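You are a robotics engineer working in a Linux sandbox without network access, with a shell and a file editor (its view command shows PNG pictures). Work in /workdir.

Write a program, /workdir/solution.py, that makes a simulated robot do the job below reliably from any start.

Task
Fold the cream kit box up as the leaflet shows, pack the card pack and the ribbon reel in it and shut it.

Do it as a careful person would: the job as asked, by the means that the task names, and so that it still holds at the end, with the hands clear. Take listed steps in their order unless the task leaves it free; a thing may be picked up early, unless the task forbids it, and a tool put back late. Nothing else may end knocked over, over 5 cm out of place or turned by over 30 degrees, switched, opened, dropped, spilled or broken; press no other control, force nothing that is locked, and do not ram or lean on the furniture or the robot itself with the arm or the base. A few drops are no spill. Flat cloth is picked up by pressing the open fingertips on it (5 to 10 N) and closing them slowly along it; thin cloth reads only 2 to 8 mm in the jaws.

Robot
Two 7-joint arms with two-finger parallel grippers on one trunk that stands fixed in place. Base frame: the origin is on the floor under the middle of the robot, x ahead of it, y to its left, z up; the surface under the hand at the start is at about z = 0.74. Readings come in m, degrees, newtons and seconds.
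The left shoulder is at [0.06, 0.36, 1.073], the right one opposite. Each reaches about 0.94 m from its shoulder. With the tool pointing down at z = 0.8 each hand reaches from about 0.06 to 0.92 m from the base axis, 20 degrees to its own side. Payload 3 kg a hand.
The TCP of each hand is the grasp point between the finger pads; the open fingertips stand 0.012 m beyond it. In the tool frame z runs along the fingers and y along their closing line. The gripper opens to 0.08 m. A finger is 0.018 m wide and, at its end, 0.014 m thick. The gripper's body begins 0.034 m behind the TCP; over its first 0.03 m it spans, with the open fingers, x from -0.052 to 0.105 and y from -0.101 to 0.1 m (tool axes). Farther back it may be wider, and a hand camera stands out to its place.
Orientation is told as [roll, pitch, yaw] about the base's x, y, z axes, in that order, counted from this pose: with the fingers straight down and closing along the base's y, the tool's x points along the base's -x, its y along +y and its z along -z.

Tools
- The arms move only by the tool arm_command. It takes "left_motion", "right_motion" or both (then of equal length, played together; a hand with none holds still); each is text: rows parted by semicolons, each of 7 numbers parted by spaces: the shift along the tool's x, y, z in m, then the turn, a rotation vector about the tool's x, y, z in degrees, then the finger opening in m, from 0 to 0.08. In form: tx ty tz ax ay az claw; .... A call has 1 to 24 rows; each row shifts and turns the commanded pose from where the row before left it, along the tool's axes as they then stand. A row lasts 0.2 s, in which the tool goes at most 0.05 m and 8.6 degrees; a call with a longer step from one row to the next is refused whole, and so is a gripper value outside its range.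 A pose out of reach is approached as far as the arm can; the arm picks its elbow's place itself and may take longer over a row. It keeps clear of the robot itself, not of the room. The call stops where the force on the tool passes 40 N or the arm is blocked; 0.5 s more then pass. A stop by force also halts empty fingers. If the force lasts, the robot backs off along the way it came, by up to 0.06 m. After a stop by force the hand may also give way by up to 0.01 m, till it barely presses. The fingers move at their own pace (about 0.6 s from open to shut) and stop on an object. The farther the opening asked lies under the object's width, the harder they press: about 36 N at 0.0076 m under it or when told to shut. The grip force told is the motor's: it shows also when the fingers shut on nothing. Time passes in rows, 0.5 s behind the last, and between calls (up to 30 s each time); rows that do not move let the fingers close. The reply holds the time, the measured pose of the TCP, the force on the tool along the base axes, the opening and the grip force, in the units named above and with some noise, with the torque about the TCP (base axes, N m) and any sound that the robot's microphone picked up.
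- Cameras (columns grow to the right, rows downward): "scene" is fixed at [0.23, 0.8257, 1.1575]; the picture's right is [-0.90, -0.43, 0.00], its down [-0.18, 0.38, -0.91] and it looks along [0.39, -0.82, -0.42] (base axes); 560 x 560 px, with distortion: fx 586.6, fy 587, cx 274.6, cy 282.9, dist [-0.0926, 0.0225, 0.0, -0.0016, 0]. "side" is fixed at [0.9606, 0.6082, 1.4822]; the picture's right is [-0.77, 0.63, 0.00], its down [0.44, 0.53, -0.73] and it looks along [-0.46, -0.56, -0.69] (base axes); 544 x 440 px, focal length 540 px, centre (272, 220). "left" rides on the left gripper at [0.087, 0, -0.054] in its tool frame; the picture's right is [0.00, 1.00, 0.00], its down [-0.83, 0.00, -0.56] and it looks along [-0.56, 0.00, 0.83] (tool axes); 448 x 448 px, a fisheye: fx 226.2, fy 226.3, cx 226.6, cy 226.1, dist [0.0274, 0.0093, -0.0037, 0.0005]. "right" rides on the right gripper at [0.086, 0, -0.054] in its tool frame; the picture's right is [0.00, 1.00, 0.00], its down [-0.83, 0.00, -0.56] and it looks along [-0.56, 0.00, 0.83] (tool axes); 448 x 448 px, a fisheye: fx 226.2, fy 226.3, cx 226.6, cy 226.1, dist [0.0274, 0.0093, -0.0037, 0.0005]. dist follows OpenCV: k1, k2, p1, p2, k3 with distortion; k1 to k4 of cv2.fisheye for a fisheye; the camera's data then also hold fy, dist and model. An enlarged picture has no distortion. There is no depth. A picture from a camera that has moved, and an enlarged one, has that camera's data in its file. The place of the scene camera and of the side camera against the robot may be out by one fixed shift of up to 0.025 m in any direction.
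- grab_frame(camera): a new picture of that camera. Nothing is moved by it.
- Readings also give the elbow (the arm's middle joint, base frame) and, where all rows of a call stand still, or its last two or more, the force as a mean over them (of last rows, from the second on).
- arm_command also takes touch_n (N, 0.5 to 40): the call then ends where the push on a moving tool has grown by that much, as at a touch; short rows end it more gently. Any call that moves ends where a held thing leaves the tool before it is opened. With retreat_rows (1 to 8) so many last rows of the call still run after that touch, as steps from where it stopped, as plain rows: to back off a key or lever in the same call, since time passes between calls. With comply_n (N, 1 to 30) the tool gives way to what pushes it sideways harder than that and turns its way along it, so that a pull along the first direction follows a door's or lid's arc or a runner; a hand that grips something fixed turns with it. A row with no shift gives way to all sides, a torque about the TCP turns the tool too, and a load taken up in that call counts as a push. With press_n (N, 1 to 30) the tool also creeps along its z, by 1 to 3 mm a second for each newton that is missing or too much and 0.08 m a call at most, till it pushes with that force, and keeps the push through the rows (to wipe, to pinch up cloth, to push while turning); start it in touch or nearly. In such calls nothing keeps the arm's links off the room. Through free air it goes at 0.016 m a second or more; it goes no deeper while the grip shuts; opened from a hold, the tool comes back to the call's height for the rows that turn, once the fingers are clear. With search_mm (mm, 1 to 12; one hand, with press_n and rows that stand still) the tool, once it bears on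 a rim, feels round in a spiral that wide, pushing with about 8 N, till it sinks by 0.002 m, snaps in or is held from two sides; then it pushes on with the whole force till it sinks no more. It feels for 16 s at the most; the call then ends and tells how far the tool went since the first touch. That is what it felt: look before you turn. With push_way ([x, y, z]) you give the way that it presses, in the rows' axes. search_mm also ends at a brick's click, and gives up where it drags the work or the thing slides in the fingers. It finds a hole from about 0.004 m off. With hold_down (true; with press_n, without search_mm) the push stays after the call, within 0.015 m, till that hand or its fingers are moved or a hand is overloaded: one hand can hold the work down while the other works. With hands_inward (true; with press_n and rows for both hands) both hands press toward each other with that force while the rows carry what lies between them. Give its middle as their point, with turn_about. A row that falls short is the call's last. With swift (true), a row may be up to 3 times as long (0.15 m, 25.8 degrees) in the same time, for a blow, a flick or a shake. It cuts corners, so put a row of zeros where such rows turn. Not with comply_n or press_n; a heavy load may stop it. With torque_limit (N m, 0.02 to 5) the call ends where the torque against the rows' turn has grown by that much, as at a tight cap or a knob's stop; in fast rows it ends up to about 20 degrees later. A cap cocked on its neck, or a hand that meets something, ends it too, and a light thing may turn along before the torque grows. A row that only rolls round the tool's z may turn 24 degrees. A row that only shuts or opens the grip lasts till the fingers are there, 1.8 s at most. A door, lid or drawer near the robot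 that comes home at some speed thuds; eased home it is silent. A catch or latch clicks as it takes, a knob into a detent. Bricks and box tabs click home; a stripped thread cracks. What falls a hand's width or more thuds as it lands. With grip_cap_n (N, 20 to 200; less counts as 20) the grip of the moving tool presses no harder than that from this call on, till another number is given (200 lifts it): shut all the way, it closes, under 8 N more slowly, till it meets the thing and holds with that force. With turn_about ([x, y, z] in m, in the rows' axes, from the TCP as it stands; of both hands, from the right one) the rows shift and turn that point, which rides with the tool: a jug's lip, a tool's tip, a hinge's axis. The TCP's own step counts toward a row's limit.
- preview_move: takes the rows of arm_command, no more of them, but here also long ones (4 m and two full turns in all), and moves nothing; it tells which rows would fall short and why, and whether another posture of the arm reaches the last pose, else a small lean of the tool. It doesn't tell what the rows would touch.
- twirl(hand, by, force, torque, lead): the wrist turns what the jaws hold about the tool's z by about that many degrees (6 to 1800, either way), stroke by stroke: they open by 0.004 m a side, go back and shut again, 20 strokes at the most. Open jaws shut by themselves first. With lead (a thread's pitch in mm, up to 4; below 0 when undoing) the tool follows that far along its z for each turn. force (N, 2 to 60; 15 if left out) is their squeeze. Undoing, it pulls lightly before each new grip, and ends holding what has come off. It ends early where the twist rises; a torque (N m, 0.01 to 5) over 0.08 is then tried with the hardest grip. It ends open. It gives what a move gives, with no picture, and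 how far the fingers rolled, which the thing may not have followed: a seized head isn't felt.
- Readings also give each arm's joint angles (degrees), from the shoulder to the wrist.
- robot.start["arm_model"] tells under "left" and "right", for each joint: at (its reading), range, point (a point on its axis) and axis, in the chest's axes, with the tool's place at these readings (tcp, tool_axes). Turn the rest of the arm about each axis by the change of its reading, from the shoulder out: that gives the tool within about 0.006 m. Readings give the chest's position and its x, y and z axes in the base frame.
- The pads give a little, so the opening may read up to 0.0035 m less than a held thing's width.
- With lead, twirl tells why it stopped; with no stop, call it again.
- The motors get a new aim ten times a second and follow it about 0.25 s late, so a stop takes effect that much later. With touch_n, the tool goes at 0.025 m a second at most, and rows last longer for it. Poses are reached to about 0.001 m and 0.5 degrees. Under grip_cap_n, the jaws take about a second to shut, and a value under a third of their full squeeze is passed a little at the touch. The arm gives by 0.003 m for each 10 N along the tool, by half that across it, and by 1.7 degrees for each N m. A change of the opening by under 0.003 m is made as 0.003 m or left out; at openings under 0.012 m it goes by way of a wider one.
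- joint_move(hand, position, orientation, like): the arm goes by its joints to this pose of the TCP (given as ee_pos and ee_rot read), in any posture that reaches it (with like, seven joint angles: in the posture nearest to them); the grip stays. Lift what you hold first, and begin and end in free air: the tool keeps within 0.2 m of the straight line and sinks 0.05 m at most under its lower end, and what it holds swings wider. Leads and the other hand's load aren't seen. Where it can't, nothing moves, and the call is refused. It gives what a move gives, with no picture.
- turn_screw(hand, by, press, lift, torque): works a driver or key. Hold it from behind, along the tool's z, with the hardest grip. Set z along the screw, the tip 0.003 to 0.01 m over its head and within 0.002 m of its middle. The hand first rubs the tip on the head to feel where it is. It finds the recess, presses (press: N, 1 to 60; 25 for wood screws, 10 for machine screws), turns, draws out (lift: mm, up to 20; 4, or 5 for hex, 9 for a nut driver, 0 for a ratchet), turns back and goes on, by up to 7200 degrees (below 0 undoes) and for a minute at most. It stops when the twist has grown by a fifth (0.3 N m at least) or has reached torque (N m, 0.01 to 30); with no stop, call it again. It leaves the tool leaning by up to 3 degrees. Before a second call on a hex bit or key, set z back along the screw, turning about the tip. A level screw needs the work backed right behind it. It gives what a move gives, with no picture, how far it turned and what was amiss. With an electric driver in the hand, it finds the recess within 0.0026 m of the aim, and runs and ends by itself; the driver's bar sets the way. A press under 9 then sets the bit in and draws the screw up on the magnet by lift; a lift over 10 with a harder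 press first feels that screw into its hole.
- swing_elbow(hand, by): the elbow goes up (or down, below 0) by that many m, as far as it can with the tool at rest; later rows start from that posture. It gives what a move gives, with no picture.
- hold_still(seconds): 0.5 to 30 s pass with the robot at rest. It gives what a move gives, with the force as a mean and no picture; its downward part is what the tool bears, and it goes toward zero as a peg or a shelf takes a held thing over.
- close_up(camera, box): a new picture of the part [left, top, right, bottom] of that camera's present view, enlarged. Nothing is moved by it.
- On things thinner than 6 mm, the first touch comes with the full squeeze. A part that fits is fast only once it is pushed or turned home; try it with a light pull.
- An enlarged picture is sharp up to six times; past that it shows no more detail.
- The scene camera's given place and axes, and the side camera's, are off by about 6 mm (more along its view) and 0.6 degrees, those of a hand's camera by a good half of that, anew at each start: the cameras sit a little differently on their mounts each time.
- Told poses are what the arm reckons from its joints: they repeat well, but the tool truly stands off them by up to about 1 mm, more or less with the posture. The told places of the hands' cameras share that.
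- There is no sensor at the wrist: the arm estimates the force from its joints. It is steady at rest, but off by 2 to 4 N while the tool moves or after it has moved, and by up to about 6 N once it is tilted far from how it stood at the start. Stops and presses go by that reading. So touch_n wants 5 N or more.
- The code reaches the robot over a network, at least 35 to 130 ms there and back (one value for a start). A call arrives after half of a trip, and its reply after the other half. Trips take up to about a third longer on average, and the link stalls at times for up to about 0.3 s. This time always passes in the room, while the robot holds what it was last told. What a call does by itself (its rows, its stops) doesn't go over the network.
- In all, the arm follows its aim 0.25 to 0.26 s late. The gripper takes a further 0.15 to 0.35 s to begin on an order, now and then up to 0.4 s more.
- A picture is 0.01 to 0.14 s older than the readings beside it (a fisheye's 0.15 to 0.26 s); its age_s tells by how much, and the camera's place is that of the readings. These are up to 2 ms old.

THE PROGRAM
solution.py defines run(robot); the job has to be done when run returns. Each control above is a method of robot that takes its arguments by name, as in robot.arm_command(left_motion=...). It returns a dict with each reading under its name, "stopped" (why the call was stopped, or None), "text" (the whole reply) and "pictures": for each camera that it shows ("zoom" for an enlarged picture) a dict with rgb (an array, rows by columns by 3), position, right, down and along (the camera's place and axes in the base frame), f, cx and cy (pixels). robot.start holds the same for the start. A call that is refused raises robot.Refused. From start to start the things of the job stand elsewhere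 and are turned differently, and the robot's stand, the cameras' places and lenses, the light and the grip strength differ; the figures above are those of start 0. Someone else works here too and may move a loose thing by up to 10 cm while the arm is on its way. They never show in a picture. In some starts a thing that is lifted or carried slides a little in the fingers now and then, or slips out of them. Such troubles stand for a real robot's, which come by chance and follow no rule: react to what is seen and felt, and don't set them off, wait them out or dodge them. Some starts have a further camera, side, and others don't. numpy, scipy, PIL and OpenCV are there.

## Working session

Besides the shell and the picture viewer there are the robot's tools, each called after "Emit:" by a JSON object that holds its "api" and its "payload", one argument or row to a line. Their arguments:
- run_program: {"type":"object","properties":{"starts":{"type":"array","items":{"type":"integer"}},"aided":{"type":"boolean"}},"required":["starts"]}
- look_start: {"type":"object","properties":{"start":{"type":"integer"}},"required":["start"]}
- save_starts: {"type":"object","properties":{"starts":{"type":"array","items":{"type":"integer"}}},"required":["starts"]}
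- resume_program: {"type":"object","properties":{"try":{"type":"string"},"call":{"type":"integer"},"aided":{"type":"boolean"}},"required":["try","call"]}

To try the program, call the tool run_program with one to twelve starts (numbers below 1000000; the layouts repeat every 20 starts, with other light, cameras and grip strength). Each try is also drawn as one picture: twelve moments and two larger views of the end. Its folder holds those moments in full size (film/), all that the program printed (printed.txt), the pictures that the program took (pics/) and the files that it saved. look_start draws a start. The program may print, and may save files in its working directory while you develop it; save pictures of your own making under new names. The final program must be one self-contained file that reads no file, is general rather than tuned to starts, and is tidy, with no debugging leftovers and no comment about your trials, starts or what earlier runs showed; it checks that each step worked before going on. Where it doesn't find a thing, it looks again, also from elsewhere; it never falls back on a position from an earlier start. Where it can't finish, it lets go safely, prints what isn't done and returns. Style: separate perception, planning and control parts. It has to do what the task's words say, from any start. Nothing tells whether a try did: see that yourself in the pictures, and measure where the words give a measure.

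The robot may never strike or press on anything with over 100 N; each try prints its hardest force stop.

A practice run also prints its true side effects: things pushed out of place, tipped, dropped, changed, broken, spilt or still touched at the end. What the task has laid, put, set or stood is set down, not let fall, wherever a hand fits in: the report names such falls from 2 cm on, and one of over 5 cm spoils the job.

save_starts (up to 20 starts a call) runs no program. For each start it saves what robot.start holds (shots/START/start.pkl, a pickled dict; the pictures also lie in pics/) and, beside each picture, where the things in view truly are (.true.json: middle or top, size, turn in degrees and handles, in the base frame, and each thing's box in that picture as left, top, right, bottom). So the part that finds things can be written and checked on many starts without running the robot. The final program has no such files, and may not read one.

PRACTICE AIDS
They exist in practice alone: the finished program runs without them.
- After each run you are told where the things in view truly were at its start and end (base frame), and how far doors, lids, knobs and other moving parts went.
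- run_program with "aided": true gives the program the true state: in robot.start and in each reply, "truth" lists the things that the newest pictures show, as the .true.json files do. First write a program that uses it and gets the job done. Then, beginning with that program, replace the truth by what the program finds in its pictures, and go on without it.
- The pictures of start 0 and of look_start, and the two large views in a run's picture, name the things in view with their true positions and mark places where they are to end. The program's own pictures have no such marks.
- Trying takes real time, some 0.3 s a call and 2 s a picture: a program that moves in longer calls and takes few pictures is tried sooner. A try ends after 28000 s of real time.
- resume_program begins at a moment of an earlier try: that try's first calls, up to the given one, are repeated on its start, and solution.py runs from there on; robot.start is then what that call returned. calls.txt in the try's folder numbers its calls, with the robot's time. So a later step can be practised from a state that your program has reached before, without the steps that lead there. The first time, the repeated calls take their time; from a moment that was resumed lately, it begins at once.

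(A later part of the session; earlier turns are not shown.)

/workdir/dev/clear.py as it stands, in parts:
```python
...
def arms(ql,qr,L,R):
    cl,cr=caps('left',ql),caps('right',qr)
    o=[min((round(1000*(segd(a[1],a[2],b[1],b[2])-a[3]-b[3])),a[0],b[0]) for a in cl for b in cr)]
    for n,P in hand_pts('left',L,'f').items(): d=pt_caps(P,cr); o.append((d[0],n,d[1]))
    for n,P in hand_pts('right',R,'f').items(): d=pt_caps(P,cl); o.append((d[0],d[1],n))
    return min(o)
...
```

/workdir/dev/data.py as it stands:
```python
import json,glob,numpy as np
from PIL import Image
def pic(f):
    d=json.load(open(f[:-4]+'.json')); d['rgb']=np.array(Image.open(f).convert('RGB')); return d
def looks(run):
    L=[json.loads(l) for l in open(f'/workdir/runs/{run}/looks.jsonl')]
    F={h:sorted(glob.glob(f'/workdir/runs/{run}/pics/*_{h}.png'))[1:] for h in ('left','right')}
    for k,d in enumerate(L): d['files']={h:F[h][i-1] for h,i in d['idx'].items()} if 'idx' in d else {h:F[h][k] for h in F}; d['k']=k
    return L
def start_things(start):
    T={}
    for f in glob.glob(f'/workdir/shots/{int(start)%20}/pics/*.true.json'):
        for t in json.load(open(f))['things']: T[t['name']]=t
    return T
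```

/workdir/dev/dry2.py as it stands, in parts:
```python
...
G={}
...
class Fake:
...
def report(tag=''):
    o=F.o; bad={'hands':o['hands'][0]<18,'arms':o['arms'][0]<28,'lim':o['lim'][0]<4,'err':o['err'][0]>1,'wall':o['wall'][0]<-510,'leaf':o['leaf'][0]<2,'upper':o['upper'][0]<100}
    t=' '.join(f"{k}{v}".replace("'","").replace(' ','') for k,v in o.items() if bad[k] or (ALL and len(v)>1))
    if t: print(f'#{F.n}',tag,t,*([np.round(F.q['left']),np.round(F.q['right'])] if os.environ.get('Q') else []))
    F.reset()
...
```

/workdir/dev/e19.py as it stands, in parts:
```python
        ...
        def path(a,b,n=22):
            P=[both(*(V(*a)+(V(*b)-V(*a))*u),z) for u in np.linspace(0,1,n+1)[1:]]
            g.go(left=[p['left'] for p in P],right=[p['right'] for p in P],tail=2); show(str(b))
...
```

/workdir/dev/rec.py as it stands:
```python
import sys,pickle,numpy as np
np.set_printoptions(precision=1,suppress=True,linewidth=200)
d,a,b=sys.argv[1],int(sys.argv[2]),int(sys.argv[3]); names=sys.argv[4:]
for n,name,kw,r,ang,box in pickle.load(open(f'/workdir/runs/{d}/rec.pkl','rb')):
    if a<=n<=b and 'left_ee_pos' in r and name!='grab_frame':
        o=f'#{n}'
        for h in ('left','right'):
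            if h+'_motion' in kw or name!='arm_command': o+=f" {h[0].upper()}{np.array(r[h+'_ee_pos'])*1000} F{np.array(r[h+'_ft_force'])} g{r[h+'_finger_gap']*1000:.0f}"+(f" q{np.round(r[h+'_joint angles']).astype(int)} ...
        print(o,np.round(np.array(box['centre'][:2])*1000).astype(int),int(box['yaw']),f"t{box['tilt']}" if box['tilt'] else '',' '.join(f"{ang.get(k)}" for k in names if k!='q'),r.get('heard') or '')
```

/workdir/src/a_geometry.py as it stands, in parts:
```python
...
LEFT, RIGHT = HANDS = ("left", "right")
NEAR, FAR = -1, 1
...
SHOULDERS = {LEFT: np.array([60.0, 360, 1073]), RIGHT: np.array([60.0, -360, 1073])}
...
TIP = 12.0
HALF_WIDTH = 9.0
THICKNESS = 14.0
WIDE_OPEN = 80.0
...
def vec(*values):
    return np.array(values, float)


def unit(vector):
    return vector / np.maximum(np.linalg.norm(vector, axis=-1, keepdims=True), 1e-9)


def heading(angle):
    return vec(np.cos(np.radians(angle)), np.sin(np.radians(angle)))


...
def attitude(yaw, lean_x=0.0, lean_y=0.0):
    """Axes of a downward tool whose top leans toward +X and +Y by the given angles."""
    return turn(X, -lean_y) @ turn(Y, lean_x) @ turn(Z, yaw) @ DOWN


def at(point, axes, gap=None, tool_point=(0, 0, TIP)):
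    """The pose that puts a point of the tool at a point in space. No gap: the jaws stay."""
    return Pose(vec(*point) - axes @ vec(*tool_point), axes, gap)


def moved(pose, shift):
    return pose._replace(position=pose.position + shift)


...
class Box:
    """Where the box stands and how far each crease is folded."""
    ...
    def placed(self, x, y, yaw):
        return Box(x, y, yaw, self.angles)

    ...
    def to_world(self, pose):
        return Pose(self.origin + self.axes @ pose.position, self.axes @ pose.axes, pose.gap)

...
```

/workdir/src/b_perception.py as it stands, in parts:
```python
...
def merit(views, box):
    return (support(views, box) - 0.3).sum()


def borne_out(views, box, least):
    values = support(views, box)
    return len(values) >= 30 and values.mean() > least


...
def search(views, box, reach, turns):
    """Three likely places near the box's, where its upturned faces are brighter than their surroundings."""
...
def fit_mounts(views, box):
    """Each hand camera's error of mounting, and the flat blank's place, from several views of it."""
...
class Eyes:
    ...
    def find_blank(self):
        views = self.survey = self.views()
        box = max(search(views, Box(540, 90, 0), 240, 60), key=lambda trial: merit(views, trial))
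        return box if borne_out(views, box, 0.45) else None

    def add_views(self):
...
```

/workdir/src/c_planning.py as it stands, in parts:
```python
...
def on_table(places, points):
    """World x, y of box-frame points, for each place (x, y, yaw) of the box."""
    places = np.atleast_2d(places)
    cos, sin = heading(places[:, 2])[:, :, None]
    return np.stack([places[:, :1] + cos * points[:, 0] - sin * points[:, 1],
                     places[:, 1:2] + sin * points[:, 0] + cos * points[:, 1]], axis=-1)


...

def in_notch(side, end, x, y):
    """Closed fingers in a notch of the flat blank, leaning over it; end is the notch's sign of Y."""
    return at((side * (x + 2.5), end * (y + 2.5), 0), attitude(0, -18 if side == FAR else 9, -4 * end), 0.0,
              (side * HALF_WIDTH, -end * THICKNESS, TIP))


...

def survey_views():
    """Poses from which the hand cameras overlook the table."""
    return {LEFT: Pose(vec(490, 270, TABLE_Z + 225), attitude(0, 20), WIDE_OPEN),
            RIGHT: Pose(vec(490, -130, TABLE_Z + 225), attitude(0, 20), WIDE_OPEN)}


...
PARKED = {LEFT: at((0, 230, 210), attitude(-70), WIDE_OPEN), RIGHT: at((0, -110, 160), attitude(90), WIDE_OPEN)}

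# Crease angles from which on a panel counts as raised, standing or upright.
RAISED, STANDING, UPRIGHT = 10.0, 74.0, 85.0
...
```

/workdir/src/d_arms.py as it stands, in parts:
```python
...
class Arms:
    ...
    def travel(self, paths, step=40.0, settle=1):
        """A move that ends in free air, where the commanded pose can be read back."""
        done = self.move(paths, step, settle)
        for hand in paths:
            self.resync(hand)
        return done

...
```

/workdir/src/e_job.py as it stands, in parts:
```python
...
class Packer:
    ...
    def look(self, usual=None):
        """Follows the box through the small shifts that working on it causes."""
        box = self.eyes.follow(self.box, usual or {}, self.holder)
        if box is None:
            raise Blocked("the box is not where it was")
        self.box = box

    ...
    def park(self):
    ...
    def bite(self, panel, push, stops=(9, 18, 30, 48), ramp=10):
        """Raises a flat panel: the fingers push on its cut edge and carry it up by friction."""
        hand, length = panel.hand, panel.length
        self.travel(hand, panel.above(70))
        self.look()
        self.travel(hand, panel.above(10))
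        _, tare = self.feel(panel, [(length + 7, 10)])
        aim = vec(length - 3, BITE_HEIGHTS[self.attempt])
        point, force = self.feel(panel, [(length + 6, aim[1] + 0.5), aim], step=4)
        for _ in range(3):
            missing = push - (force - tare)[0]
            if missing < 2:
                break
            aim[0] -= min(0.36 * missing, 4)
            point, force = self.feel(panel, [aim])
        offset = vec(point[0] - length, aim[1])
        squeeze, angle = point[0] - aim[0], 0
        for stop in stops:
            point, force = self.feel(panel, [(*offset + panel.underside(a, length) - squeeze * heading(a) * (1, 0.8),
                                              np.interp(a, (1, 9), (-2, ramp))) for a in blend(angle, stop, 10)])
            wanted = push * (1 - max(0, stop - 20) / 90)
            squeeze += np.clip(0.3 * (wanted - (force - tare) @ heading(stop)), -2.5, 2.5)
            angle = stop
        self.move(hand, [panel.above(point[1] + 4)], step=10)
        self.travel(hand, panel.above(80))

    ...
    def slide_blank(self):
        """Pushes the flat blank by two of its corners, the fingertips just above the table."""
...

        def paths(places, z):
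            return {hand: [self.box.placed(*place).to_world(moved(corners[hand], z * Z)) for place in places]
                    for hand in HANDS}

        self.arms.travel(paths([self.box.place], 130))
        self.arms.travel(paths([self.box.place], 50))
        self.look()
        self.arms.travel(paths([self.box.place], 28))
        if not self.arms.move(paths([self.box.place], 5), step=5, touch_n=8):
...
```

```bash
cd /workdir; python - <<'E'
import re
s=open('src/b_perception.py').read()
old='''        box = max(search(views, Box(540, 90, 0), 240, 60), key=lambda trial: merit(views, trial))
        return box if borne_out(views, box, 0.45) else None
'''
new='''        _, box = fit_mounts(views, max(search(views, Box(540, 90, 0), 240, 60), key=lambda trial: merit(views, trial)))
        return box if borne_out(views, box, 0.55) else None
'''
assert old in s; open('src/b_perception.py','w').write(s.replace(old,new))
E
cat dev/dry2.py dev/drys.sh; cat dev/ikreal.py | head -60
```

```text
"""dry run of src/*: dry2.py x y yaw [first last]; prints clearances for each look"""
import os
os.environ['OMP_NUM_THREADS']=os.environ['OPENBLAS_NUM_THREADS']='1'
import sys, inspect
sys.path.insert(0,'/workdir/dev')
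from clear import *
import ikreal
G={}
exec(''.join(open('/workdir/src/'+f).read() for f in ('a_geometry.py','c_planning.py','d_arms.py','e_job.py')),G)
pose=[float(v) for v in sys.argv[1:4]]; ALL=os.environ.get('ALL'); LEAF=float(os.environ.get('LEAF',172))
LOW=[]; POSES=[]
class Fake:
    class Refused(Exception): pass
    def __init__(s):
        s.start=dict(TR.start(0),arm_model=AM)
        s.q={h:np.array(s.start[h+'_joint angles'],float) for h in ('left','right')}
        s.p={h:(V(*s.start[h+'_ee_pos']),rpy(s.start[h+'_ee_rot']),0.08) for h in s.q}
        for h in s.q: s.q[h],_=track(h,s.q[h],*s.p[h][:2])
        s.t=0; s.n=0; s.reset(); s.P=None
    def reset(s): s.o=dict(hands=(999,),arms=(999,),lim=(999,),err=(0,),wall=(999,),leaf=(999,),upper=(999,))
    def put(s,k,v,big=False):
        if (v>s.o[k][:len(v)]) if big else (v<s.o[k][:len(v)]): s.o[k]=v+(s.where,)
    def reply(s):
        r={'t':s.t,'stopped':None,'text':''}
        for h in s.q:
            p,R,g=s.p[h]; r[h+'_ee_pos']=list(p); r[h+'_ee_rot']=list(Rot.from_matrix(R@DOWN).as_euler('xyz',degrees=True))
            r[h+'_ft_force']=[0,0,0]; r[h+'_ft_torque']=[0,0,0]; r[h+'_finger_gap']=g; r[h+'_joint angles']=list(s.q[h]); r[h+'_gripper_force']=0; r[h+'_elbow']=list(fk(h,s.q[h])[2][3])
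        return r
    def joint_move(s,hand,position,orientation,like):
        q0=s.q[hand]; s.q[hand],e=ik(hand,like,*s.p[hand][:2]); s.n+=1
        s.dev=max(getattr(s,'dev',0),np.linalg.norm(fk(hand,(q0+s.q[hand])/2)[0]-s.p[hand][0])); return s.reply()
    def arm_command(s,left_motion=None,right_motion=None,**kw):
        s.where='/'.join(f'{f.function}:{f.lineno-OFF}' for f in inspect.stack()[1:7][::-1] if f.function not in ('move','travel','<module>','<lambda>','go') and f.lineno>OFF)
        M={h:[[float(v) for v in r.split()] for r in m.split(';')] for h,m in (('left',left_motion),('right',right_motion)) if m}
        n=len(next(iter(M.values()))); assert n<=24; s.n+=1
        for i in range(n):
            for h,m in M.items():
                p,R,g=s.p[h]; r=m[i]; assert np.linalg.norm(r[:3])<=0.05 and np.linalg.norm(r[3:6])<=8.6,(r,s.where)
                s.p[h]=(p+R@V(*r[:3]),R@Rot.from_rotvec(r[3:6],degrees=True).as_matrix(),r[6])
                s.q[h],e=ikreal.step(h,s.q[h],*s.p[h][:2]); s.put('err',(round(e*1000),h[0]),True)
                lo,hi=np.array(AM[h]['range']).T; d=np.minimum(s.q[h]-lo,hi-s.q[h]); s.put('lim',(round(d.min()),h[0]+str(int(d.argmin())+1)))
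            s.t+=0.2
            for h in M: POSES.append((h,s.where,(s.p[h][0]*1000-s.P.box.origin)@s.P.box.axes,s.P.box.axes.T@s.p[h][1],s.q[h].copy()))
            if i%3==2 or i==n-1 or os.environ.get('LOW'):
                s.put('wall',(round(1000*min(min(a[1],b[1])-r for n,a,b,r in caps('right',s.q['right']))),))
                if np.linalg.norm(s.p['left'][0]-s.p['right'][0])<0.3: s.put('hands',hand_hand(s.p['left'],s.p['right']))
                cl,cr=caps('left',s.q['left']),caps('right',s.q['right']); s.put('upper',min((round(1000*(segd(a[1],a[2],b[1],b[2])-a[3]-b[3])),a[0],b[0]) for a in cl[:2] for b in cr))
                s.put('arms',arms(s.q['left'],s.q['right'],s.p['left'],s.p['right']))
                for h in M:
                    for nm,Q in hand_pts(h,s.p[h]).items():
                        Q=(Q*1000-s.P.box.origin)@s.P.box.axes; LOW.append(Q[Q[:,2]<60]); s.put('leaf',(round((LEAF+0.72*Q[:,2]-Q[:,0]).min()*0.81),h[0],nm))
        s.t+=0.5
        return s.reply()
    def hold_still(s,seconds): s.t+=seconds; return s.reply()
OFF=sum(len(open('/workdir/src/'+f).read().split('\n'))-1 for f in ('a_geometry.py','c_planning.py','d_arms.py'))
def report(tag=''):
    o=F.o; bad={'hands':o['hands'][0]<18,'arms':o['arms'][0]<28,'lim':o['lim'][0]<4,'err':o['err'][0]>1,'wall':o['wall'][0]<-510,'leaf':o['leaf'][0]<2,'upper':o['upper'][0]<100}
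    t=' '.join(f"{k}{v}".replace("'","").replace(' ','') for k,v in o.items() if bad[k] or (ALL and len(v)>1))
    if t: print(f'#{F.n}',tag,t,*([np.round(F.q['left']),np.round(F.q['right'])] if os.environ.get('Q') else []))
    F.reset()
class Eyes:
    def __init__(s,*a): pass
    def follow(s,box,expected,holder): return box.folded(expected)
    def find_box(s,box,expected): return box.folded(expected)
    def find_thing(s,name):
        from collections import namedtuple
        return namedtuple('T','position yaw bottom width')(V(pose[0]+(60 if 'reel' in name else -70),-200,756),0,748,55)
G['Eyes']=Eyes
exec(os.environ.get('SET',''),G)
F=Fake(); P=F.P=G['Packer'](F); P.box=G['Box'](*pose); P.goal=P.box.place
P.arms.travel({h:[p] for h,p in G['calibration_views'](P.box)[0].items()}); P.park(); report()
steps=P.stages(); names=[s.what for s in steps]
i0=[i for i,s in enumerate(names) if sys.argv[4] in s][0] if len(sys.argv)>4 else 1
i1=[i for i,s in enumerate(names) if sys.argv[5] in s][0] if len(sys.argv)>5 else 99
for st in steps[:i0]: P.box=P.box.folded(st.usual)
for st in steps[i0:i1+1]:
    if st.what.startswith('pack'): continue
    st.action(); report(); P.park(); report(st.what); P.inspect(st.usual)
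print(pose,'calls',F.n,'t',round(F.t),'dev',round(1000*getattr(F,'dev',0)))
if os.environ.get('LOW'): np.save('/tmp/low.npy',np.vstack(LOW).astype(np.float32))
import pickle; pickle.dump(POSES,open('/tmp/poses.pkl','wb'))
#!/bin/bash
# drys.sh "x y yaw" ... ; env STEPS
cd /workdir; i=0
for p in "$@"; do python3 dev/dry2.py $p $STEPS > /tmp/dry_$i.txt 2>&1 & i=$((i+1)); if (( i % 2 == 0 )); then wait; fi; done; wait
for ((k=0;k<i;k++)); do cat /tmp/dry_$k.txt; done
from clear import *
def step(h,q,p,R): return ik(h,q,p,R,it=8)
def swing(h,q,by):
    p,R,pt,ax=fk(h,q); z0=pt[3][2]; lo,hi=np.array(AM[h]['range']).T
    for _ in range(60):
        c,C,pt,ax=fk(h,q); J=np.vstack([np.cross(ax,c-pt).T,ax.T]); n=np.linalg.svd(J)[2][-1]
        d=(fk(h,q+n)[2][3][2]-pt[3][2]); q1,e=ik(h,q+3*n*np.sign(d),p,R,it=5)
        if e>1e-3 or fk(h,q1)[2][3][2]<pt[3][2]+1e-4 or pt[3][2]>z0+by: break
        q=q1
    return q
```

```bash
cd /workdir; python - <<'E'
import sys; sys.path.insert(0,'dev')
from data import *
for s in range(20):
    T=start_things(s); b=T['cream kit box']
    print(s,np.round(np.array(b['centre'][:2])*1000),round(b['yaw']),[(k,np.round(np.array(t['centre'][:2])*1000).astype(int).tolist(),np.round(np.array(t['size'])*1000).astype(int).tolist()) for k,t in T.items() if not k.startswith('cream') and k not in ('card pack','ribbon reel','goods board') and 'size' in t and 'centre' in t])
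E
```

```text
0 [623. 159.] 29 [('leaflet', [901, 150], [420, 193, 265])]
1 [539.  65.] -14 [('leaflet', [818, 127], [420, 193, 265])]
2 [471. 112.] 1 [('leaflet', [712, 125], [420, 193, 265])]
3 [403. 160.] -19 [('leaflet', [760, 166], [420, 193, 265])]
4 [644. 160.] 24 []
5 [504.  95.] 27 [('leaflet', [819, 69], [420, 193, 265])]
6 [450. 129.] -21 [('leaflet', [787, 36], [420, 193, 265])]
7 [583. 136.] -4 []
8 [398.   3.] 12 [('leaflet', [750, 63], [420, 193, 265])]
9 [632.  91.] -21 []
10 [414. 158.] 13 [('leaflet', [789, 89], [420, 193, 265])]
11 [686.  90.] 15 []
12 [569. 107.] -6 []
13 [459. 169.] -3 []
14 [531.  16.] 9 []
15 [422. 168.] 0 [('leaflet', [721, 217], [420, 193, 265])]
16 [537.  17.] 4 [('leaflet', [888, -13], [420, 193, 265])]
17 [487. 134.] -17 [('leaflet', [748, 145], [420, 193, 265])]
18 [567.  97.] -27 []
19 [572. 113.] 9 []
```

```bash
cd /workdir; python - <<'E'
s=open('dev/dry2.py').read()
head=s[:s.index("F=Fake(); P=F.P")].replace("pose=[float(v) for v in sys.argv[1:4]];","pose=[0,0,0];")
open('dev/dry3.py','w').write(head+'''
class Tb:
    def room(s,p): return np.full(p.shape[:-1],100.)
for a in sys.argv[1:]:
    v=[float(x) for x in a.split()]; pose=v[:3]; goal=np.array(v[3:] or [485,100,0])
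    F=Fake(); P=F.P=G['Packer'](F); P.box=G['Box'](*pose); P.goal=goal; P.table=Tb()
    P.arms.travel({h:[p] for h,p in G['survey_views']().items()})
    for c in G['calibration_views'](P.box): P.arms.travel({h:[p] for h,p in c.items()})
    P.park(); report(a+' park'); P.slide_blank(); report(a+' slide'); P.park(); report(a+' park2')
''')
E
time LEAF=999 python dev/dry3.py "414 158 13" "400 170 29" "400 170 0" "400 170 -28" "400 100 29" "400 0 29" "400 0 -28" "690 0 29" "690 170 29" "690 170 -28" "690 0 -28" "450 170 29" "690 90 15" "644 160 24"
```

```text
#20 414 158 13 slide lim(0,l4,slide_blank:198) err(40,l,slide_blank:198)
#9 400 170 29 park lim(0,l4,park:65) err(40,l,park:65)
#20 400 170 29 slide lim(0,l1,slide_blank:199) err(40,l,slide_blank:198)
#28 400 170 29 park2 lim(0,l1,park:63/withdraw:56) err(40,l,park:63/withdraw:56)
#20 400 170 0 slide lim(0,l4,slide_blank:198) err(33,l,slide_blank:199)
#8 400 100 29 park lim(0,l4,park:65) err(40,l,park:65)
#19 400 100 29 slide arms(1,fore2,w6,slide_blank:207) lim(0,l4,slide_blank:198) err(40,l,slide_blank:198)
#27 400 100 29 park2 arms(12,fore2,w6,park:63/withdraw:56)
#7 400 0 29 park lim(1,l4,park:65)
#18 400 0 29 slide lim(0,l4,slide_blank:198) err(40,l,slide_blank:198)
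#13 690 170 29 park err(10,r,park:65)
#26 690 170 29 slide lim(0,r2,slide_blank:198) err(40,r,slide_blank:198)
#11 450 170 29 park lim(1,l4,park:65)
#22 450 170 29 slide lim(0,l4,slide_blank:198) err(40,l,slide_blank:198) upper(44,elbow,elbow,slide_blank:207)
#35 450 170 29 park2 upper(98,elbow,elbow,park:63/withdraw:56)
real	0m55.338s
user	0m54.548s
sys	0m0.083s
```

```bash
cd /workdir; python - <<'E'
s=open('src/c_planning.py').read()
old=s[s.index("def in_notch"):s.index("def survey_views")]
new='''def in_notch(box, hand, side, x, y):
    """Closed fingers in a notch of the flat blank, leaning over it; more so close to the shoulder."""
    end = np.sign(y)
    notch = vec(side * (x + 2.5), y + 2.5 * end, 0)
    reach = np.linalg.norm((box.origin + box.axes @ notch - SHOULDERS[hand])[:2])
    lean = -18 if side == FAR else np.interp(reach, (220, 330), (25, 9))
    return at(notch, attitude(0, lean, -4 * end), 0.0, (side * HALF_WIDTH, -end * THICKNESS, TIP))


def pushing_poses(box, goal):
    """A hand in a notch at each end of the blank, on the side that end is pushed from."""
    ends = np.array([(0, -130), (0, 240)])
    front, back = (on_table(goal, ends) - on_table(box.place, ends))[0] @ heading((box.yaw + goal[2]) / 2)
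    right, left = (NEAR if own + other / 3 > 0 else FAR for own, other in ((front, back), (back, front)))
    return {RIGHT: in_notch(box, RIGHT, right, 84, -123), LEFT: in_notch(box, LEFT, left, 82.5, 235)}


'''
open('src/c_planning.py','w').write(s.replace(old,new))
s=open('src/e_job.py').read()
old=s[s.index("        def paths(places, z):"):s.index("        self.look()\n        self.arms.travel(paths([self.box.place], 28))")]
new='''        def paths(places, z):
            poses = {hand: moved(pose, z * pose.axes[:, 2] / pose.axes[2, 2] if z > 50 else z * Z)
                     for hand, pose in corners.items()}
            return {hand: [self.box.placed(*place).to_world(poses[hand]) for place in places] for hand in HANDS}

        self.arms.travel(paths([self.box.place], 110))
        self.arms.travel(paths([self.box.place], 50))
'''
open('src/e_job.py','w').write(s.replace(old,new))
E
(LEAF=999 python dev/dry3.py "414 158 13" "398 170 12" "400 170 0" "400 170 -18" "440 170 29" "440 100 29" "440 0 29" > /tmp/o1 &  LEAF=999 python dev/dry3.py "420 170 20" "398 3 12" "400 100 12" "690 170 29" "690 170 15" "644 160 24" "430 0 -28"; wait; cat /tmp/o1)
```

```text
#13 420 170 20 park lim(2,l4,park:65)
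#23 420 170 20 slide lim(0,l4,slide_blank:200) err(15,l,slide_blank:200)
#17 398 3 12 slide lim(3,l4,slide_blank:200)
#11 400 100 12 park lim(3,l4,park:65)
#20 400 100 12 slide lim(1,l4,slide_blank:200)
#13 690 170 29 park err(10,r,park:65)
#26 690 170 29 slide lim(0,r2,slide_blank:208) err(40,r,slide_blank:200)
#21 690 170 15 slide lim(0,r2,slide_blank:202) err(40,r,slide_blank:200)
#20 414 158 13 slide lim(2,l4,slide_blank:200)
#12 398 170 12 park lim(3,l4,park:65)
#22 398 170 12 slide lim(1,l4,slide_blank:200)
#10 440 170 29 park lim(0,l4,park:65) err(4,l,park:65)
#21 440 170 29 slide lim(0,l4,slide_blank:199) err(29,l,slide_blank:200)
#8 440 100 29 park lim(1,l4,park:65)
#18 440 100 29 slide lim(0,l4,slide_blank:200) err(11,l,slide_blank:200)
#19 440 0 29 slide lim(3,l4,slide_blank:200)
```

```bash
cd /workdir; grep -n "def slide_blank" -A26 src/e_job.py; grep -n "def in_notch" -A18 src/c_planning.py; grep -n "PARKED" src/*.py
```

```text
190:    def slide_blank(self):
191-        """Pushes the flat blank by two of its corners, the fingertips just above the table."""
192-        corners = pushing_poses(self.box, self.goal)
193-
194-        def paths(places, z):
195-            poses = {hand: moved(pose, z * pose.axes[:, 2] / pose.axes[2, 2] if z > 50 else z * Z)
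196-                     for hand, pose in corners.items()}
197-            return {hand: [self.box.placed(*place).to_world(poses[hand]) for place in places] for hand in HANDS}
198-
199-        self.arms.travel(paths([self.box.place], 110))
200-        self.arms.travel(paths([self.box.place], 50))
201-        self.look()
202-        self.arms.travel(paths([self.box.place], 28))
203-        if not self.arms.move(paths([self.box.place], 5), step=5, touch_n=8):
204-            raise Blocked("something is in the way")
205-        self.arms.travel(paths([self.box.place], 1), step=5)
206-        route = slide_route(self.table, self.box.place, self.goal)
207-        for first in range(0, len(route), 14):
208-            self.arms.travel(paths(route[first:first + 14], 1))
209-        self.box = self.box.placed(*self.goal)
210-        self.arms.travel(paths([self.goal], 100))
211-
212-    def raise_edges(self):
213-        if max(self.box.angles.values()) < RAISED and not self.in_place(2):
214-            self.slide_blank()
215-            return
216-        self.ready(LEFT, at((0, 170, 150), attitude(45)))
62:def in_notch(box, hand, side, x, y):
63-    """Closed fingers in a notch of the flat blank, leaning over it; more so close to the shoulder."""
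64-    end = np.sign(y)
65-    notch = vec(side * (x + 2.5), y + 2.5 * end, 0)
66-    reach = np.linalg.norm((box.origin + box.axes @ notch - SHOULDERS[hand])[:2])
67-    lean = -18 if side == FAR else np.interp(reach, (220, 330), (25, 9))
68-    return at(notch, attitude(0, lean, -4 * end), 0.0, (side * HALF_WIDTH, -end * THICKNESS, TIP))
69-
70-
71-def pushing_poses(box, goal):
72-    """A hand in a notch at each end of the blank, on the side that end is pushed from."""
73-    ends = np.array([(0, -130), (0, 240)])
74-    front, back = (on_table(goal, ends) - on_table(box.place, ends))[0] @ heading((box.yaw + goal[2]) / 2)
75-    right, left = (NEAR if own + other / 3 > 0 else FAR for own, other in ((front, back), (back, front)))
76-    return {RIGHT: in_notch(box, RIGHT, right, 84, -123), LEFT: in_notch(box, LEFT, left, 82.5, 235)}
77-
78-
79-def survey_views():
80-    """Poses from which the hand cameras overlook the table."""
src/c_planning.py:92:PARKED = {LEFT: at((0, 230, 210), attitude(-70), WIDE_OPEN), RIGHT: at((0, -110, 160), attitude(90), WIDE_OPEN)}
src/e_job.py:60:        poses = {hand: self.box.to_world(pose) for hand, pose in PARKED.items()}
```

```bash
cd /workdir; python - <<'E'
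s=open('src/e_job.py').read()
old=s[s.index("        def paths(places, z):"):s.index("        self.arms.travel(paths([self.box.place], 110))")]
new='''        def paths(places, z):
            return {hand: [self.box.placed(*place).to_world(drawn_up(corners[hand], z)) for place in places]
                    for hand in HANDS}

'''
open('src/e_job.py','w').write(s.replace(old,new))
s=open('src/c_planning.py').read()
s=s.replace('''def pushing_poses(box, goal):''','''def drawn_up(pose, height):
    """A pose raised by height: straight up at first, then along the fingers."""
    return moved(pose, min(height, 10) * Z + max(height - 10, 0) * pose.axes[:, 2] / pose.axes[2, 2])


def pushing_poses(box, goal):''')
open('src/c_planning.py','w').write(s)
E
(LEAF=999 python dev/dry3.py "414 158 13" "398 170 12" "400 170 0" "400 170 -18" "440 170 29" "440 100 29" "440 0 29" > /tmp/o1 &  LEAF=999 python dev/dry3.py "420 170 20" "398 3 12" "400 100 12" "686 90 15" "650 170 29" "644 160 24" "430 0 -28"; wait; cat /tmp/o1)
```

```text
#13 420 170 20 park lim(2,l4,park:65)
#23 420 170 20 slide lim(1,l4,slide_blank:198)
#11 400 100 12 park lim(3,l4,park:65)
#20 400 100 12 slide lim(3,l4,slide_blank:198)
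#21 650 170 29 slide lim(1,r4,slide_blank:204) err(40,r,slide_blank:202)
#12 398 170 12 park lim(3,l4,park:65)
#22 398 170 12 slide lim(3,l4,slide_blank:198)
#10 440 170 29 park lim(0,l4,park:65) err(4,l,park:65)
#21 440 170 29 slide lim(0,l4,slide_blank:198) err(18,l,slide_blank:202)
#8 440 100 29 park lim(1,l4,park:65)
#18 440 100 29 slide lim(0,l4,slide_blank:201) err(3,l,slide_blank:202)
#19 440 0 29 slide lim(3,l4,slide_blank:198)
```

```bash
cd /workdir; python - <<'E'
s=open('src/c_planning.py').read()
old=s[s.index("PARKED = {"):s.index("# Crease angles from")]
new='''def parked_poses(box):
    """Poses within easy reach from which the hand cameras see the whole box."""
    poses = {LEFT: at((0, 230, 210), attitude(-70), WIDE_OPEN), RIGHT: at((0, -110, 160), attitude(90), WIDE_OPEN)}
    for hand, pose in poses.items():
        pose = box.to_world(pose)
        reach = (pose.position - SHOULDERS[hand]) * (1, 1, 0)
        poses[hand] = moved(pose, unit(reach) * np.clip(np.linalg.norm(reach), 290, 790) - reach)
    return poses


'''
open('src/c_planning.py','w').write(s.replace(old,new))
s=open('src/e_job.py').read()
s=s.replace("poses = {hand: self.box.to_world(pose) for hand, pose in PARKED.items()}","poses = parked_poses(self.box)")
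open('src/e_job.py','w').write(s)
E
sed -n '/shut the lid/,$p' runs/084_start8/log.txt | head -24; python dev/rec.py 084_start8 470 500 "front wall" "wall top" "inner wall" "back wall" lid "lid flap" "left lid wing" "right lid wing" "left side" "right side"
```

```text
== #474 t=967 shut the lid
   #493 ! stopped in row 5 (left hand): the force on the tool passed its limit at 41 N (the readings are from after the stop); the commanded pose is now the measured one
BLOCKED #493 stopped in row 5 (left hand): the force on the tool passed i ['shut_lid:1633']
  #501 PARK (455.2,99.5,6.6) BW=3 L=93 F=88 s0.62 err[ 0.1 -0.2 -0.2] BW:3/49 L:93/40 F:88/56 
== #501 t=1023 shut the lid
  #509 look LOST (455.0,99.9,6.8) FW=90 WT=91 IW=88 BW=49 L=40 F=56 ns=89 nfe=90 nbe=87 nw=90 fs=89 ffe=90 fbe=86 fw=88
BLOCKED #509 the box is not where it was ['shut_lid:1622', 'look:1228']
  #516 PARK (455.1,99.8,6.6) BW=-0 L=67 F=44 s0.61 err[-0.   0.1 -0.2] BW:-0/48 L:67/40 F:44/56 
== #516 t=1045 shut the lid
  #526 look (458.8,98.3,6.9)  s0.67 err[ 3.5 -1.5  0.3]  
   #535 ! stopped in row 4 (left hand): the force on the tool passed its limit at 41 N (the readings are from after the stop); the commanded pose is now the measured one
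BLOCKED #535 stopped in row 4 (left hand): the force on the tool passed i ['shut_lid:1633']
  #543 PARK (443.3,111.9,7.7) BW=50 L=76 F=24 s0.71 err[ 0.1 -0.4 -0. ] L:76/42 F:24/57 
== #543 t=1102 shut the lid
  #551 look (443.9,112.0,7.7)  s0.61 err[ 0.8 -0.2 -0. ]  
   #555 ! stopped in row 5 (left hand): the force on the tool passed its limit at 40 N (the readings are from after the stop); the commanded pose is now the measured one
BLOCKED #555 stopped in row 5 (left hand): the force on the tool passed i ['shut_lid:1626']
  #563 PARK (448.8,107.6,3.9) L=45 s0.88 err[ 0.4 -0.1 -0.2] F:25/56 
== #563 t=1138 shut the lid
   #577 ! stopped in row 10 (left hand): the force on the tool passed its limit at 41 N (the readings are from after the stop); the commanded pose is now the measured one
BLOCKED #577 stopped in row 10 (left hand): the force on the tool passed  ['shut_lid:1626']
  #586 PARK (448.8,103.6,0.6)  s0.85 err[ 0.4 -0.2 -0.1] F:25/57 
FAIL #586 Unfinished('it did not work in 5 attempts') ['carry_out:1681'] 
   (448.4,103.8,0.8) FW=90 WT=93 IW=86 BW=50 L=42 F=57 ns=91 nfe=90 nbe=89 nw=91 fs=90 ffe=90 fbe=87 fw=80 
#470 L[444.1 316.4 962.4] F[ 0.8  0.4 -0.4] g80 R[478.1 -22.8 911.4] F[ 1.1  0.4 -0.8] g80 [467  87] 6  89.5 80.9 98.2 None 0.3 44.4 90.6 87.8 89.2 88.8 
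#471 L[444.1 316.4 962.4] F[ 0.8  0.4 -0.4] g80 R[478.1 -22.7 911.4] F[ 1.   0.3 -0.7] g80 [467  87] 6  89.5 80.9 98.2 None 0.3 44.4 90.6 87.8 89.2 88.8 
#472 L[444.1 316.4 962.4] F[ 0.8  0.2 -0.3] g80 R[478.2 -23.2 911.7] F[ 0.6 -0.9 -2.9] g80 [467  87] 6  89.5 80.9 98.2 None 0.3 44.4 90.6 87.8 89.2 88.8 
#475 R[368.1   4.5 871.4] F[ 2.4 -2.1 -0.5] g80 [467  87] 6  89.5 80.9 98.2 42.6 0.3 44.4 90.6 87.8 89.2 None 
#476 L[444.1 316.4 962.4] F[ 1.1  0.  -0.3] g80 R[368.2   4.5 871.5] F[ 2.3 -2.1 -0.5] g80 [467  87] 6  89.5 80.9 98.2 42.6 0.3 44.4 90.6 87.8 89.2 None 
#477 L[444.1 316.4 962.4] F[ 1.3 -0.2 -0.1] g80 R[368.2   4.7 871.5] F[ 1.7 -1.2 -1.8] g80 [467  87] 6  89.5 80.9 98.2 42.6 0.3 44.4 90.6 87.8 89.2 None 
#478 R[368.2   4.5 871.4] F[ 1.6 -1.3 -1.7] g80 [467  87] 6  89.5 80.9 98.2 42.6 0.3 44.4 90.6 87.8 89.2 None 
#479 R[367.2   4.4 816.9] F[ 2.  -2.8  0.3] g80 [467  87] 6  89.5 80.9 98.2 42.6 0.3 44.4 90.6 87.8 89.2 None 
#480 R[367.4   4.1 810.7] F[ 2.2 -3.6 -1.1] g80 [467  87] 6  89.5 80.9 98.2 42.6 0.3 44.4 90.6 87.8 89.2 None 
#481 R[366.5   3.4 805.9] F[ 1.2 -1.3  4.3] g80 [467  87] 6  89.5 80.9 98.2 42.6 0.3 44.4 90.6 87.8 89.2 None 
#482 R[366.6   3.3 804.6] F[-2.2 -2.9 22.1] g80 [467  87] 6  89.5 80.9 98.2 42.6 0.3 44.4 90.6 87.8 89.2 None 
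#485 L[484.7 369.  951.5] F[0.4 0.  0.1] g68 [467  87] 6  89.5 80.9 98.2 42.6 0.3 44.4 None 87.8 89.2 88.8 
#486 L[492.8 300.9 899.7] F[0.9 2.8 0.4] g68 [467  87] 6  89.5 80.9 98.2 42.5 0.3 44.4 90.6 87.8 89.2 None 
#487 L[514.8  92.1 914.4] F[1.2 3.2 2.1] g68 [468  87] 6 t2 90.1 80.9 98.2 None 26.7 55.2 90.6 87.8 89.2 88.8 
#488 L[515.4  85.6 853.5] F[ 0.6 -1.1  5.8] g68 [468  87] 6  89.5 81.0 98.2 None 60.9 87.8 90.5 87.8 89.2 88.8 
#489 L[517.5  69.  826.9] F[-6.   6.6 23.6] g69 [468  87] 6  89.4 82.7 96.4 None 73.9 92.6 89.8 87.7 89.2 88.8 
#490 L[521.7  59.2 829.5] F[-3.9 15.1 33.1] g70 [471  84] 3  89.4 90.1 89.1 None 68.9 98.1 89.8 87.7 89.2 89.2 
#491 R[370.1 -47.6 808.5] F[-1.4 -1.3  0.4] g80 [472  84] 3  89.4 90.5 88.7 90.5 68.9 97.7 89.8 87.7 None 89.2 
#492 R[ 462.4 -165.8  872.1] F[ 0.  -0.1  0.4] g80 [472  83] 3  89.4 90.6 88.7 90.5 68.9 97.7 89.8 87.7 None 89.2 
#493 L[524.6  52.5 828.8] F[0.5 3.5 5.5] g68 [474  76] 3  89.4 90.9 88.3 86.6 72.9 86.4 89.8 87.7 None 89.2 
#494 L[524.9  52.4 837.3] F[ 1.5  0.8 -1.5] g68 [472  79] 4  89.5 90.9 88.3 85.3 72.0 70.5 89.8 87.7 None 89.2 
#495 L[529.8  50.5 863.6] F[ 1.5  0.4 -0.5] g68 [472  79] 4  89.5 90.9 88.3 82.7 61.1 63.9 89.8 87.7 None 89.2 
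#496 L[478.4 209.3 961.4] F[1.7 1.5 0.2] g68 R[472.4 -81.2 912.4] F[ 2.5 -1.5 -2.1] g80 [455 100] 7  89.5 90.9 88.3 48.8 40.0 56.5 89.8 87.7 None None 
#497 L[444.7 314.5 962.3] F[ 0.5  0.5 -0.1] g80 R[477.2 -23.8 912.3] F[ 3.  -1.1 -0.9] g80 [455 100] 7  89.5 90.9 88.3 48.8 40.0 56.5 89.8 87.7 89.2 89.2 
#498 L[444.7 314.5 962.4] F[ 0.1  1.1 -0.4] g80 R[477.2 -23.7 912.3] F[ 2.1 -1.6 -0.6] g80 [455 100] 7  89.5 90.9 88.3 48.8 40.0 56.5 89.8 87.7 89.2 89.2 
#499 L[444.8 314.7 962.3] F[ 0.5  1.6 -0.1] g80 R[477.3 -23.6 912.2] F[ 1.3 -1.  -0.2] g80 [455 100] 7  89.5 90.9 88.3 48.8 40.0 56.5 89.8 87.7 89.2 89.2 
```

```bash
cd /workdir; for r in 084_start8 084_start1 084_start5; do echo $r; sed -n '/roll the front/,/far wing/p' runs/$r/log.txt | cut -c1-170; done; python dev/rec.py 084_start8 205 260 "front wall" "wall top" "inner wall"
```

```text
084_start8
== #245 t=522 roll the front wall in and lock its tabs
   #267 ! heard: click, click
  #284 PARK (466.5,91.2,3.4) FW=90 WT=89 IW=91 nfe=90 ffe=90 s0.96 err[ 0.4 -0.5 -0.2] WT:89/81 IW:91/98 
== #284 t=599 fold the lid's far wing
084_start1
== #227 t=500 roll the front wall in and lock its tabs
   #242 ! stopped in row 3 (left hand): the force on the tool passed its limit at 40 N (the readings are from after the stop); the commanded pose is now the measured one
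BLOCKED #242 stopped in row 3 (left hand): the force on the tool passed i ['lock_front_wall:1491', 'astride:1456', 'insist:1149']
  #254 PARK (482.9,92.6,-1.3) FW=51 WT=12 IW=93 nfe=92 fs=86 ffe=51 s0.81 err[-1.3  1.9 -0.1] IW:93/73 nfe:92/86 ffe:51/86 
== #254 t=552 roll the front wall in and lock its tabs
   #274 ! stopped in row 2 (right hand): the force on the tool passed its limit at 43 N (the readings are from after the stop); the commanded pose is now the measured one
BLOCKED #274 stopped in row 2 (right hand): the force on the tool passed  ['lock_front_wall:1494', 'lock_tabs:1474', 'press_tabs:1462', 'insist:1149']
  #285 PARK (484.0,92.4,-1.0) FW=45 WT=54 IW=29 nfe=97 s0.91 err[-1.3  1.4 -0.1] FW:45/51 WT:54/2 IW:29/74 nfe:97/86 ffe:51/86 
== #285 t=618 roll the front wall in and lock its tabs
   #297 ! stopped in row 7 (right hand): the held thing left the tool; the commanded pose is now the measured one
   #349 ! stopped in row 4 (right hand): the held thing left the tool; the commanded pose is now the measured one
  #399 PARK (482.9,90.6,-0.8) FW=51 WT=46 IW=71 nfe=103 ffe=53 s0.89 err[-1.3  1.5 -0. ] WT:46/36 IW:71/79 nfe:103/86 ffe:53/85 
== #399 t=819 roll the front wall in and lock its tabs
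   #439 ! heard: click, click
  #453 PARK (481.3,91.4,-0.8) FW=89 WT=96 IW=94 ns=89 nfe=90 fs=89 ffe=91 s0.88 err[-1.5  1.6 -0. ] WT:96/80 IW:94/99 
== #453 t=919 fold the lid's far wing
084_start5
== #235 t=496 roll the front wall in and lock its tabs
  #245 look (479.6,98.0,0.3)  s0.62 err[-0.3  0.7 -0.1]  
   #276 ! heard: click, click
  #292 PARK (476.5,99.0,0.2) FW=89 WT=94 IW=93 ns=89 nfe=90 fs=88 ffe=89 s0.88 err[-1.7  1.5 -0.3] WT:94/79 IW:93/100 
== #292 t=595 fold the lid's far wing
#205 L[533.9 193.1 839. ] F[1.7 0.5 1.2] g0 [469  90] 4  -0.3 22.6 4.5 
#206 L[462.  199.  851.9] F[ 1.  -0.4 -1.1] g0 [469  90] 4  -0.3 22.6 4.5 
#207 L[588.  106.7 842.3] F[ 0.8  2.  -1.2] g0 [469  90] 4  -0.3 22.6 4.5 
#208 L[568.2 105.6 796.1] F[ 3.5  0.4 -0.5] g0 [469  90] 4  -0.3 22.6 4.5 
#209 L[585.  107.5 844.1] F[ 1.9  0.2 -1.4] g0 [469  90] 4  -0.3 22.6 4.5 
#210 L[347.9  90.  843.5] F[ 1.9  0.1 -0.2] g0 [469  90] 4  -0.3 22.6 4.5 
#211 L[369.9  92.2 795.8] F[ 0.7 -1.7 -1.9] g0 [469  90] 4  -0.3 22.6 4.5 
#212 L[352.4  90.7 843.8] F[-0.1  0.  -1.8] g0 [469  90] 4  -0.3 22.6 4.5 
#213 L[352.2  91.  853.7] F[ 1.4  0.7 -1.7] g0 [469  90] 4  -0.3 22.6 4.5 
#214 L[352.8  91.2 864.6] F[ 1.7  0.6 -1.7] g0 [469  90] 4  -0.3 22.6 4.5 
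#215 R[475.3 -24.3 757.6] F[ 3.4 -0.7  1.8] g80 [467  89] 4  -0.2 22.6 4.5 
#216 R[475.8 -34.7 844.5] F[ 1.8 -0.7  0.2] g80 [467  89] 4  -0.2 22.6 4.5 
#217 L[414.  227.4 961.6] F[ 0.8 -0.1 -1.5] g0 R[476.  -26.4 911.3] F[ 1.1 -1.   0.1] g80 [467  89] 4  -0.2 22.6 4.5 
#218 L[413.8 227.6 961.4] F[ 1.   1.2 -0.8] g0 R[476.  -26.5 911.3] F[ 1.1 -0.8 -0.7] g80 [467  89] 4  -0.2 22.6 4.5 
#219 L[413.8 227.5 961.6] F[ 1.4  1.5 -0.9] g0 R[476.  -26.6 911.2] F[0.5 0.4 0. ] g80 [467  89] 4  -0.2 22.6 4.5 
#220 L[453.7 318.7 962.4] F[ 0.4 -0.5 -1. ] g80 R[476.1 -20.5 912.2] F[ 1.9 -2.4 -0.1] g80 [467  89] 4  -0.2 22.6 4.5 
#223 R[447.5 -63.9 871.9] F[ 0.1 -0.6 -1.1] g80 [467  89] 4  -0.2 22.6 4.5 
#224 L[495.8 249.7 891.2] F[ 0.5  0.8 -0.5] g80 [467  89] 4  -0.2 22.6 4.5 
#225 L[552.8 134.5 831.2] F[ 0.1  3.2 -0.4] g40 [467  89] 4  -0.2 22.6 4.5 
#226 L[552.3 135.4 787.7] F[0.4 1.2 1.5] g40 [467  89] 4  -0.2 22.6 4.5 
#227 L[552.4 135.4 787.8] F[0.6 1.2 1.5] g3 [468  89] 4  -0.1 22.6 4.5 
#228 L[552.4 135.5 787.7] F[-0.2 -0.5 18.3] g3 [468  89] 4  -0.0 22.6 4.5 
#229 L[552.4 135.5 787.6] F[-0.5 -2.2 23. ] g3 [468  89] 4  -0.0 22.6 4.5 
#232 R[427.5 -83.6 829.4] F[ 0.1 -2.9 -1. ] g80 [468  89] 4  -0.0 22.6 4.5 
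#233 R[425.9 -55.3 784.8] F[ 1.7 -1.7 -0.8] g80 [468  89] 4  -0.0 22.6 4.5 
#234 R[418.2  51.4 846.4] F[ 3.  -3.  -0.3] g80 [467  91] 3  76.6 35.6 8.5 
#235 R[416.9  59.5 845.1] F[ 1.5 -1.9  0.5] g80 [467  91] 3  82.2 34.9 8.5 
#236 L[551.9 136.3 787.5] F[-0.1 -0.7 23.1] g3 R[417.4  59.5 845.4] F[ 2.3 -1.4  0.8] g80 [467  91] 3  82.3 34.4 8.5 
#237 R[423.6 -27.2 858.5] F[-1.8 -0.7  1.1] g80 [467  91] 3  45.3 24.1 5.9 
#238 L[549.7 136.1 778.6] F[1.5 1.2 0.2] g28 [467  91] 3  45.3 24.1 5.9 
#239 L[549.9 136.5 788.3] F[ 1.4  1.3 -2. ] g28 [467  91] 3  45.3 24.1 5.9 
#240 L[549.2 154.1 845.6] F[ 1.5  1.7 -0.6] g28 [467  91] 3  45.3 24.1 5.9 
#241 L[490.5 253.1 963. ] F[ 1.1 -1.2  0. ] g28 R[455.  -23.  912.2] F[ 1.2 -2.2  0.1] g80 [467  91] 3  45.3 24.1 5.9 
#242 L[452.9 318.  962. ] F[ 0.8 -0.6 -0.6] g80 R[476.6 -20.9 912.1] F[-0.6 -1.6 -0.3] g80 [467  91] 3  45.3 24.1 5.9 
#243 L[453.1 318.1 961.8] F[ 0.3  0.1 -0.8] g80 R[476.1 -21.  912. ] F[-0.3 -2.3  0.4] g80 [467  91] 3  45.3 24.1 5.9 
#246 R[476.5 -79.3 876.9] F[2.  0.  0.7] g80 [467  91] 3  45.3 24.1 5.9 
#247 L[454.4 309.4 902. ] F[1.4 1.6 1.3] g80 [467  91] 3  45.3 24.1 5.9 
#248 L[459.7 241.3 819.8] F[0.2 1.2 0.8] g80 [467  91] 3  45.3 24.1 5.9 
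#249 L[459.1 240.8 766.1] F[0.3 1.  1.1] g80 [467  91] 3  45.3 24.1 5.9 
#250 L[459.  240.7 760. ] F[-0.2  1.   1.6] g80 [467  91] 3  45.3 24.1 5.9 
#251 L[458.7 240.9 757.6] F[ 0.3 -1.1 18.2] g80 [467  91] 3  45.3 24.1 5.9 
#252 L[458.7 240.9 757.5] F[ 2.8 -2.7 24.3] g80 [467  91] 3  45.3 24.1 5.9 
#255 R[478.2 -88.7 791.5] F[ 1.9 -2.1 -1.6] g44 [467  91] 3  45.3 24.1 5.9 
#256 R[472.1  33.  813. ] F[ 1.4 -1.6  2.6] g44 [467  91] 3  88.0 72.1 16.2 
#257 R[471.7  36.3 772. ] F[0.3 0.9 2.8] g44 [467  91] 3  90.5 98.1 45.5 
#258 R[471.5  37.4 771.9] F[0.9 2.7 1.6] g34 [467  91] 3  90.3 97.9 50.0 
#259 R[471.2  35.3 771. ] F[1.  3.2 0.6] g24 [467  91] 3  89.9 97.7 60.3 
#260 R[471.3  32.7 772.6] F[-0.4  2.5  1.3] g19 [467  91] 3  88.8 87.5 76.3 
```

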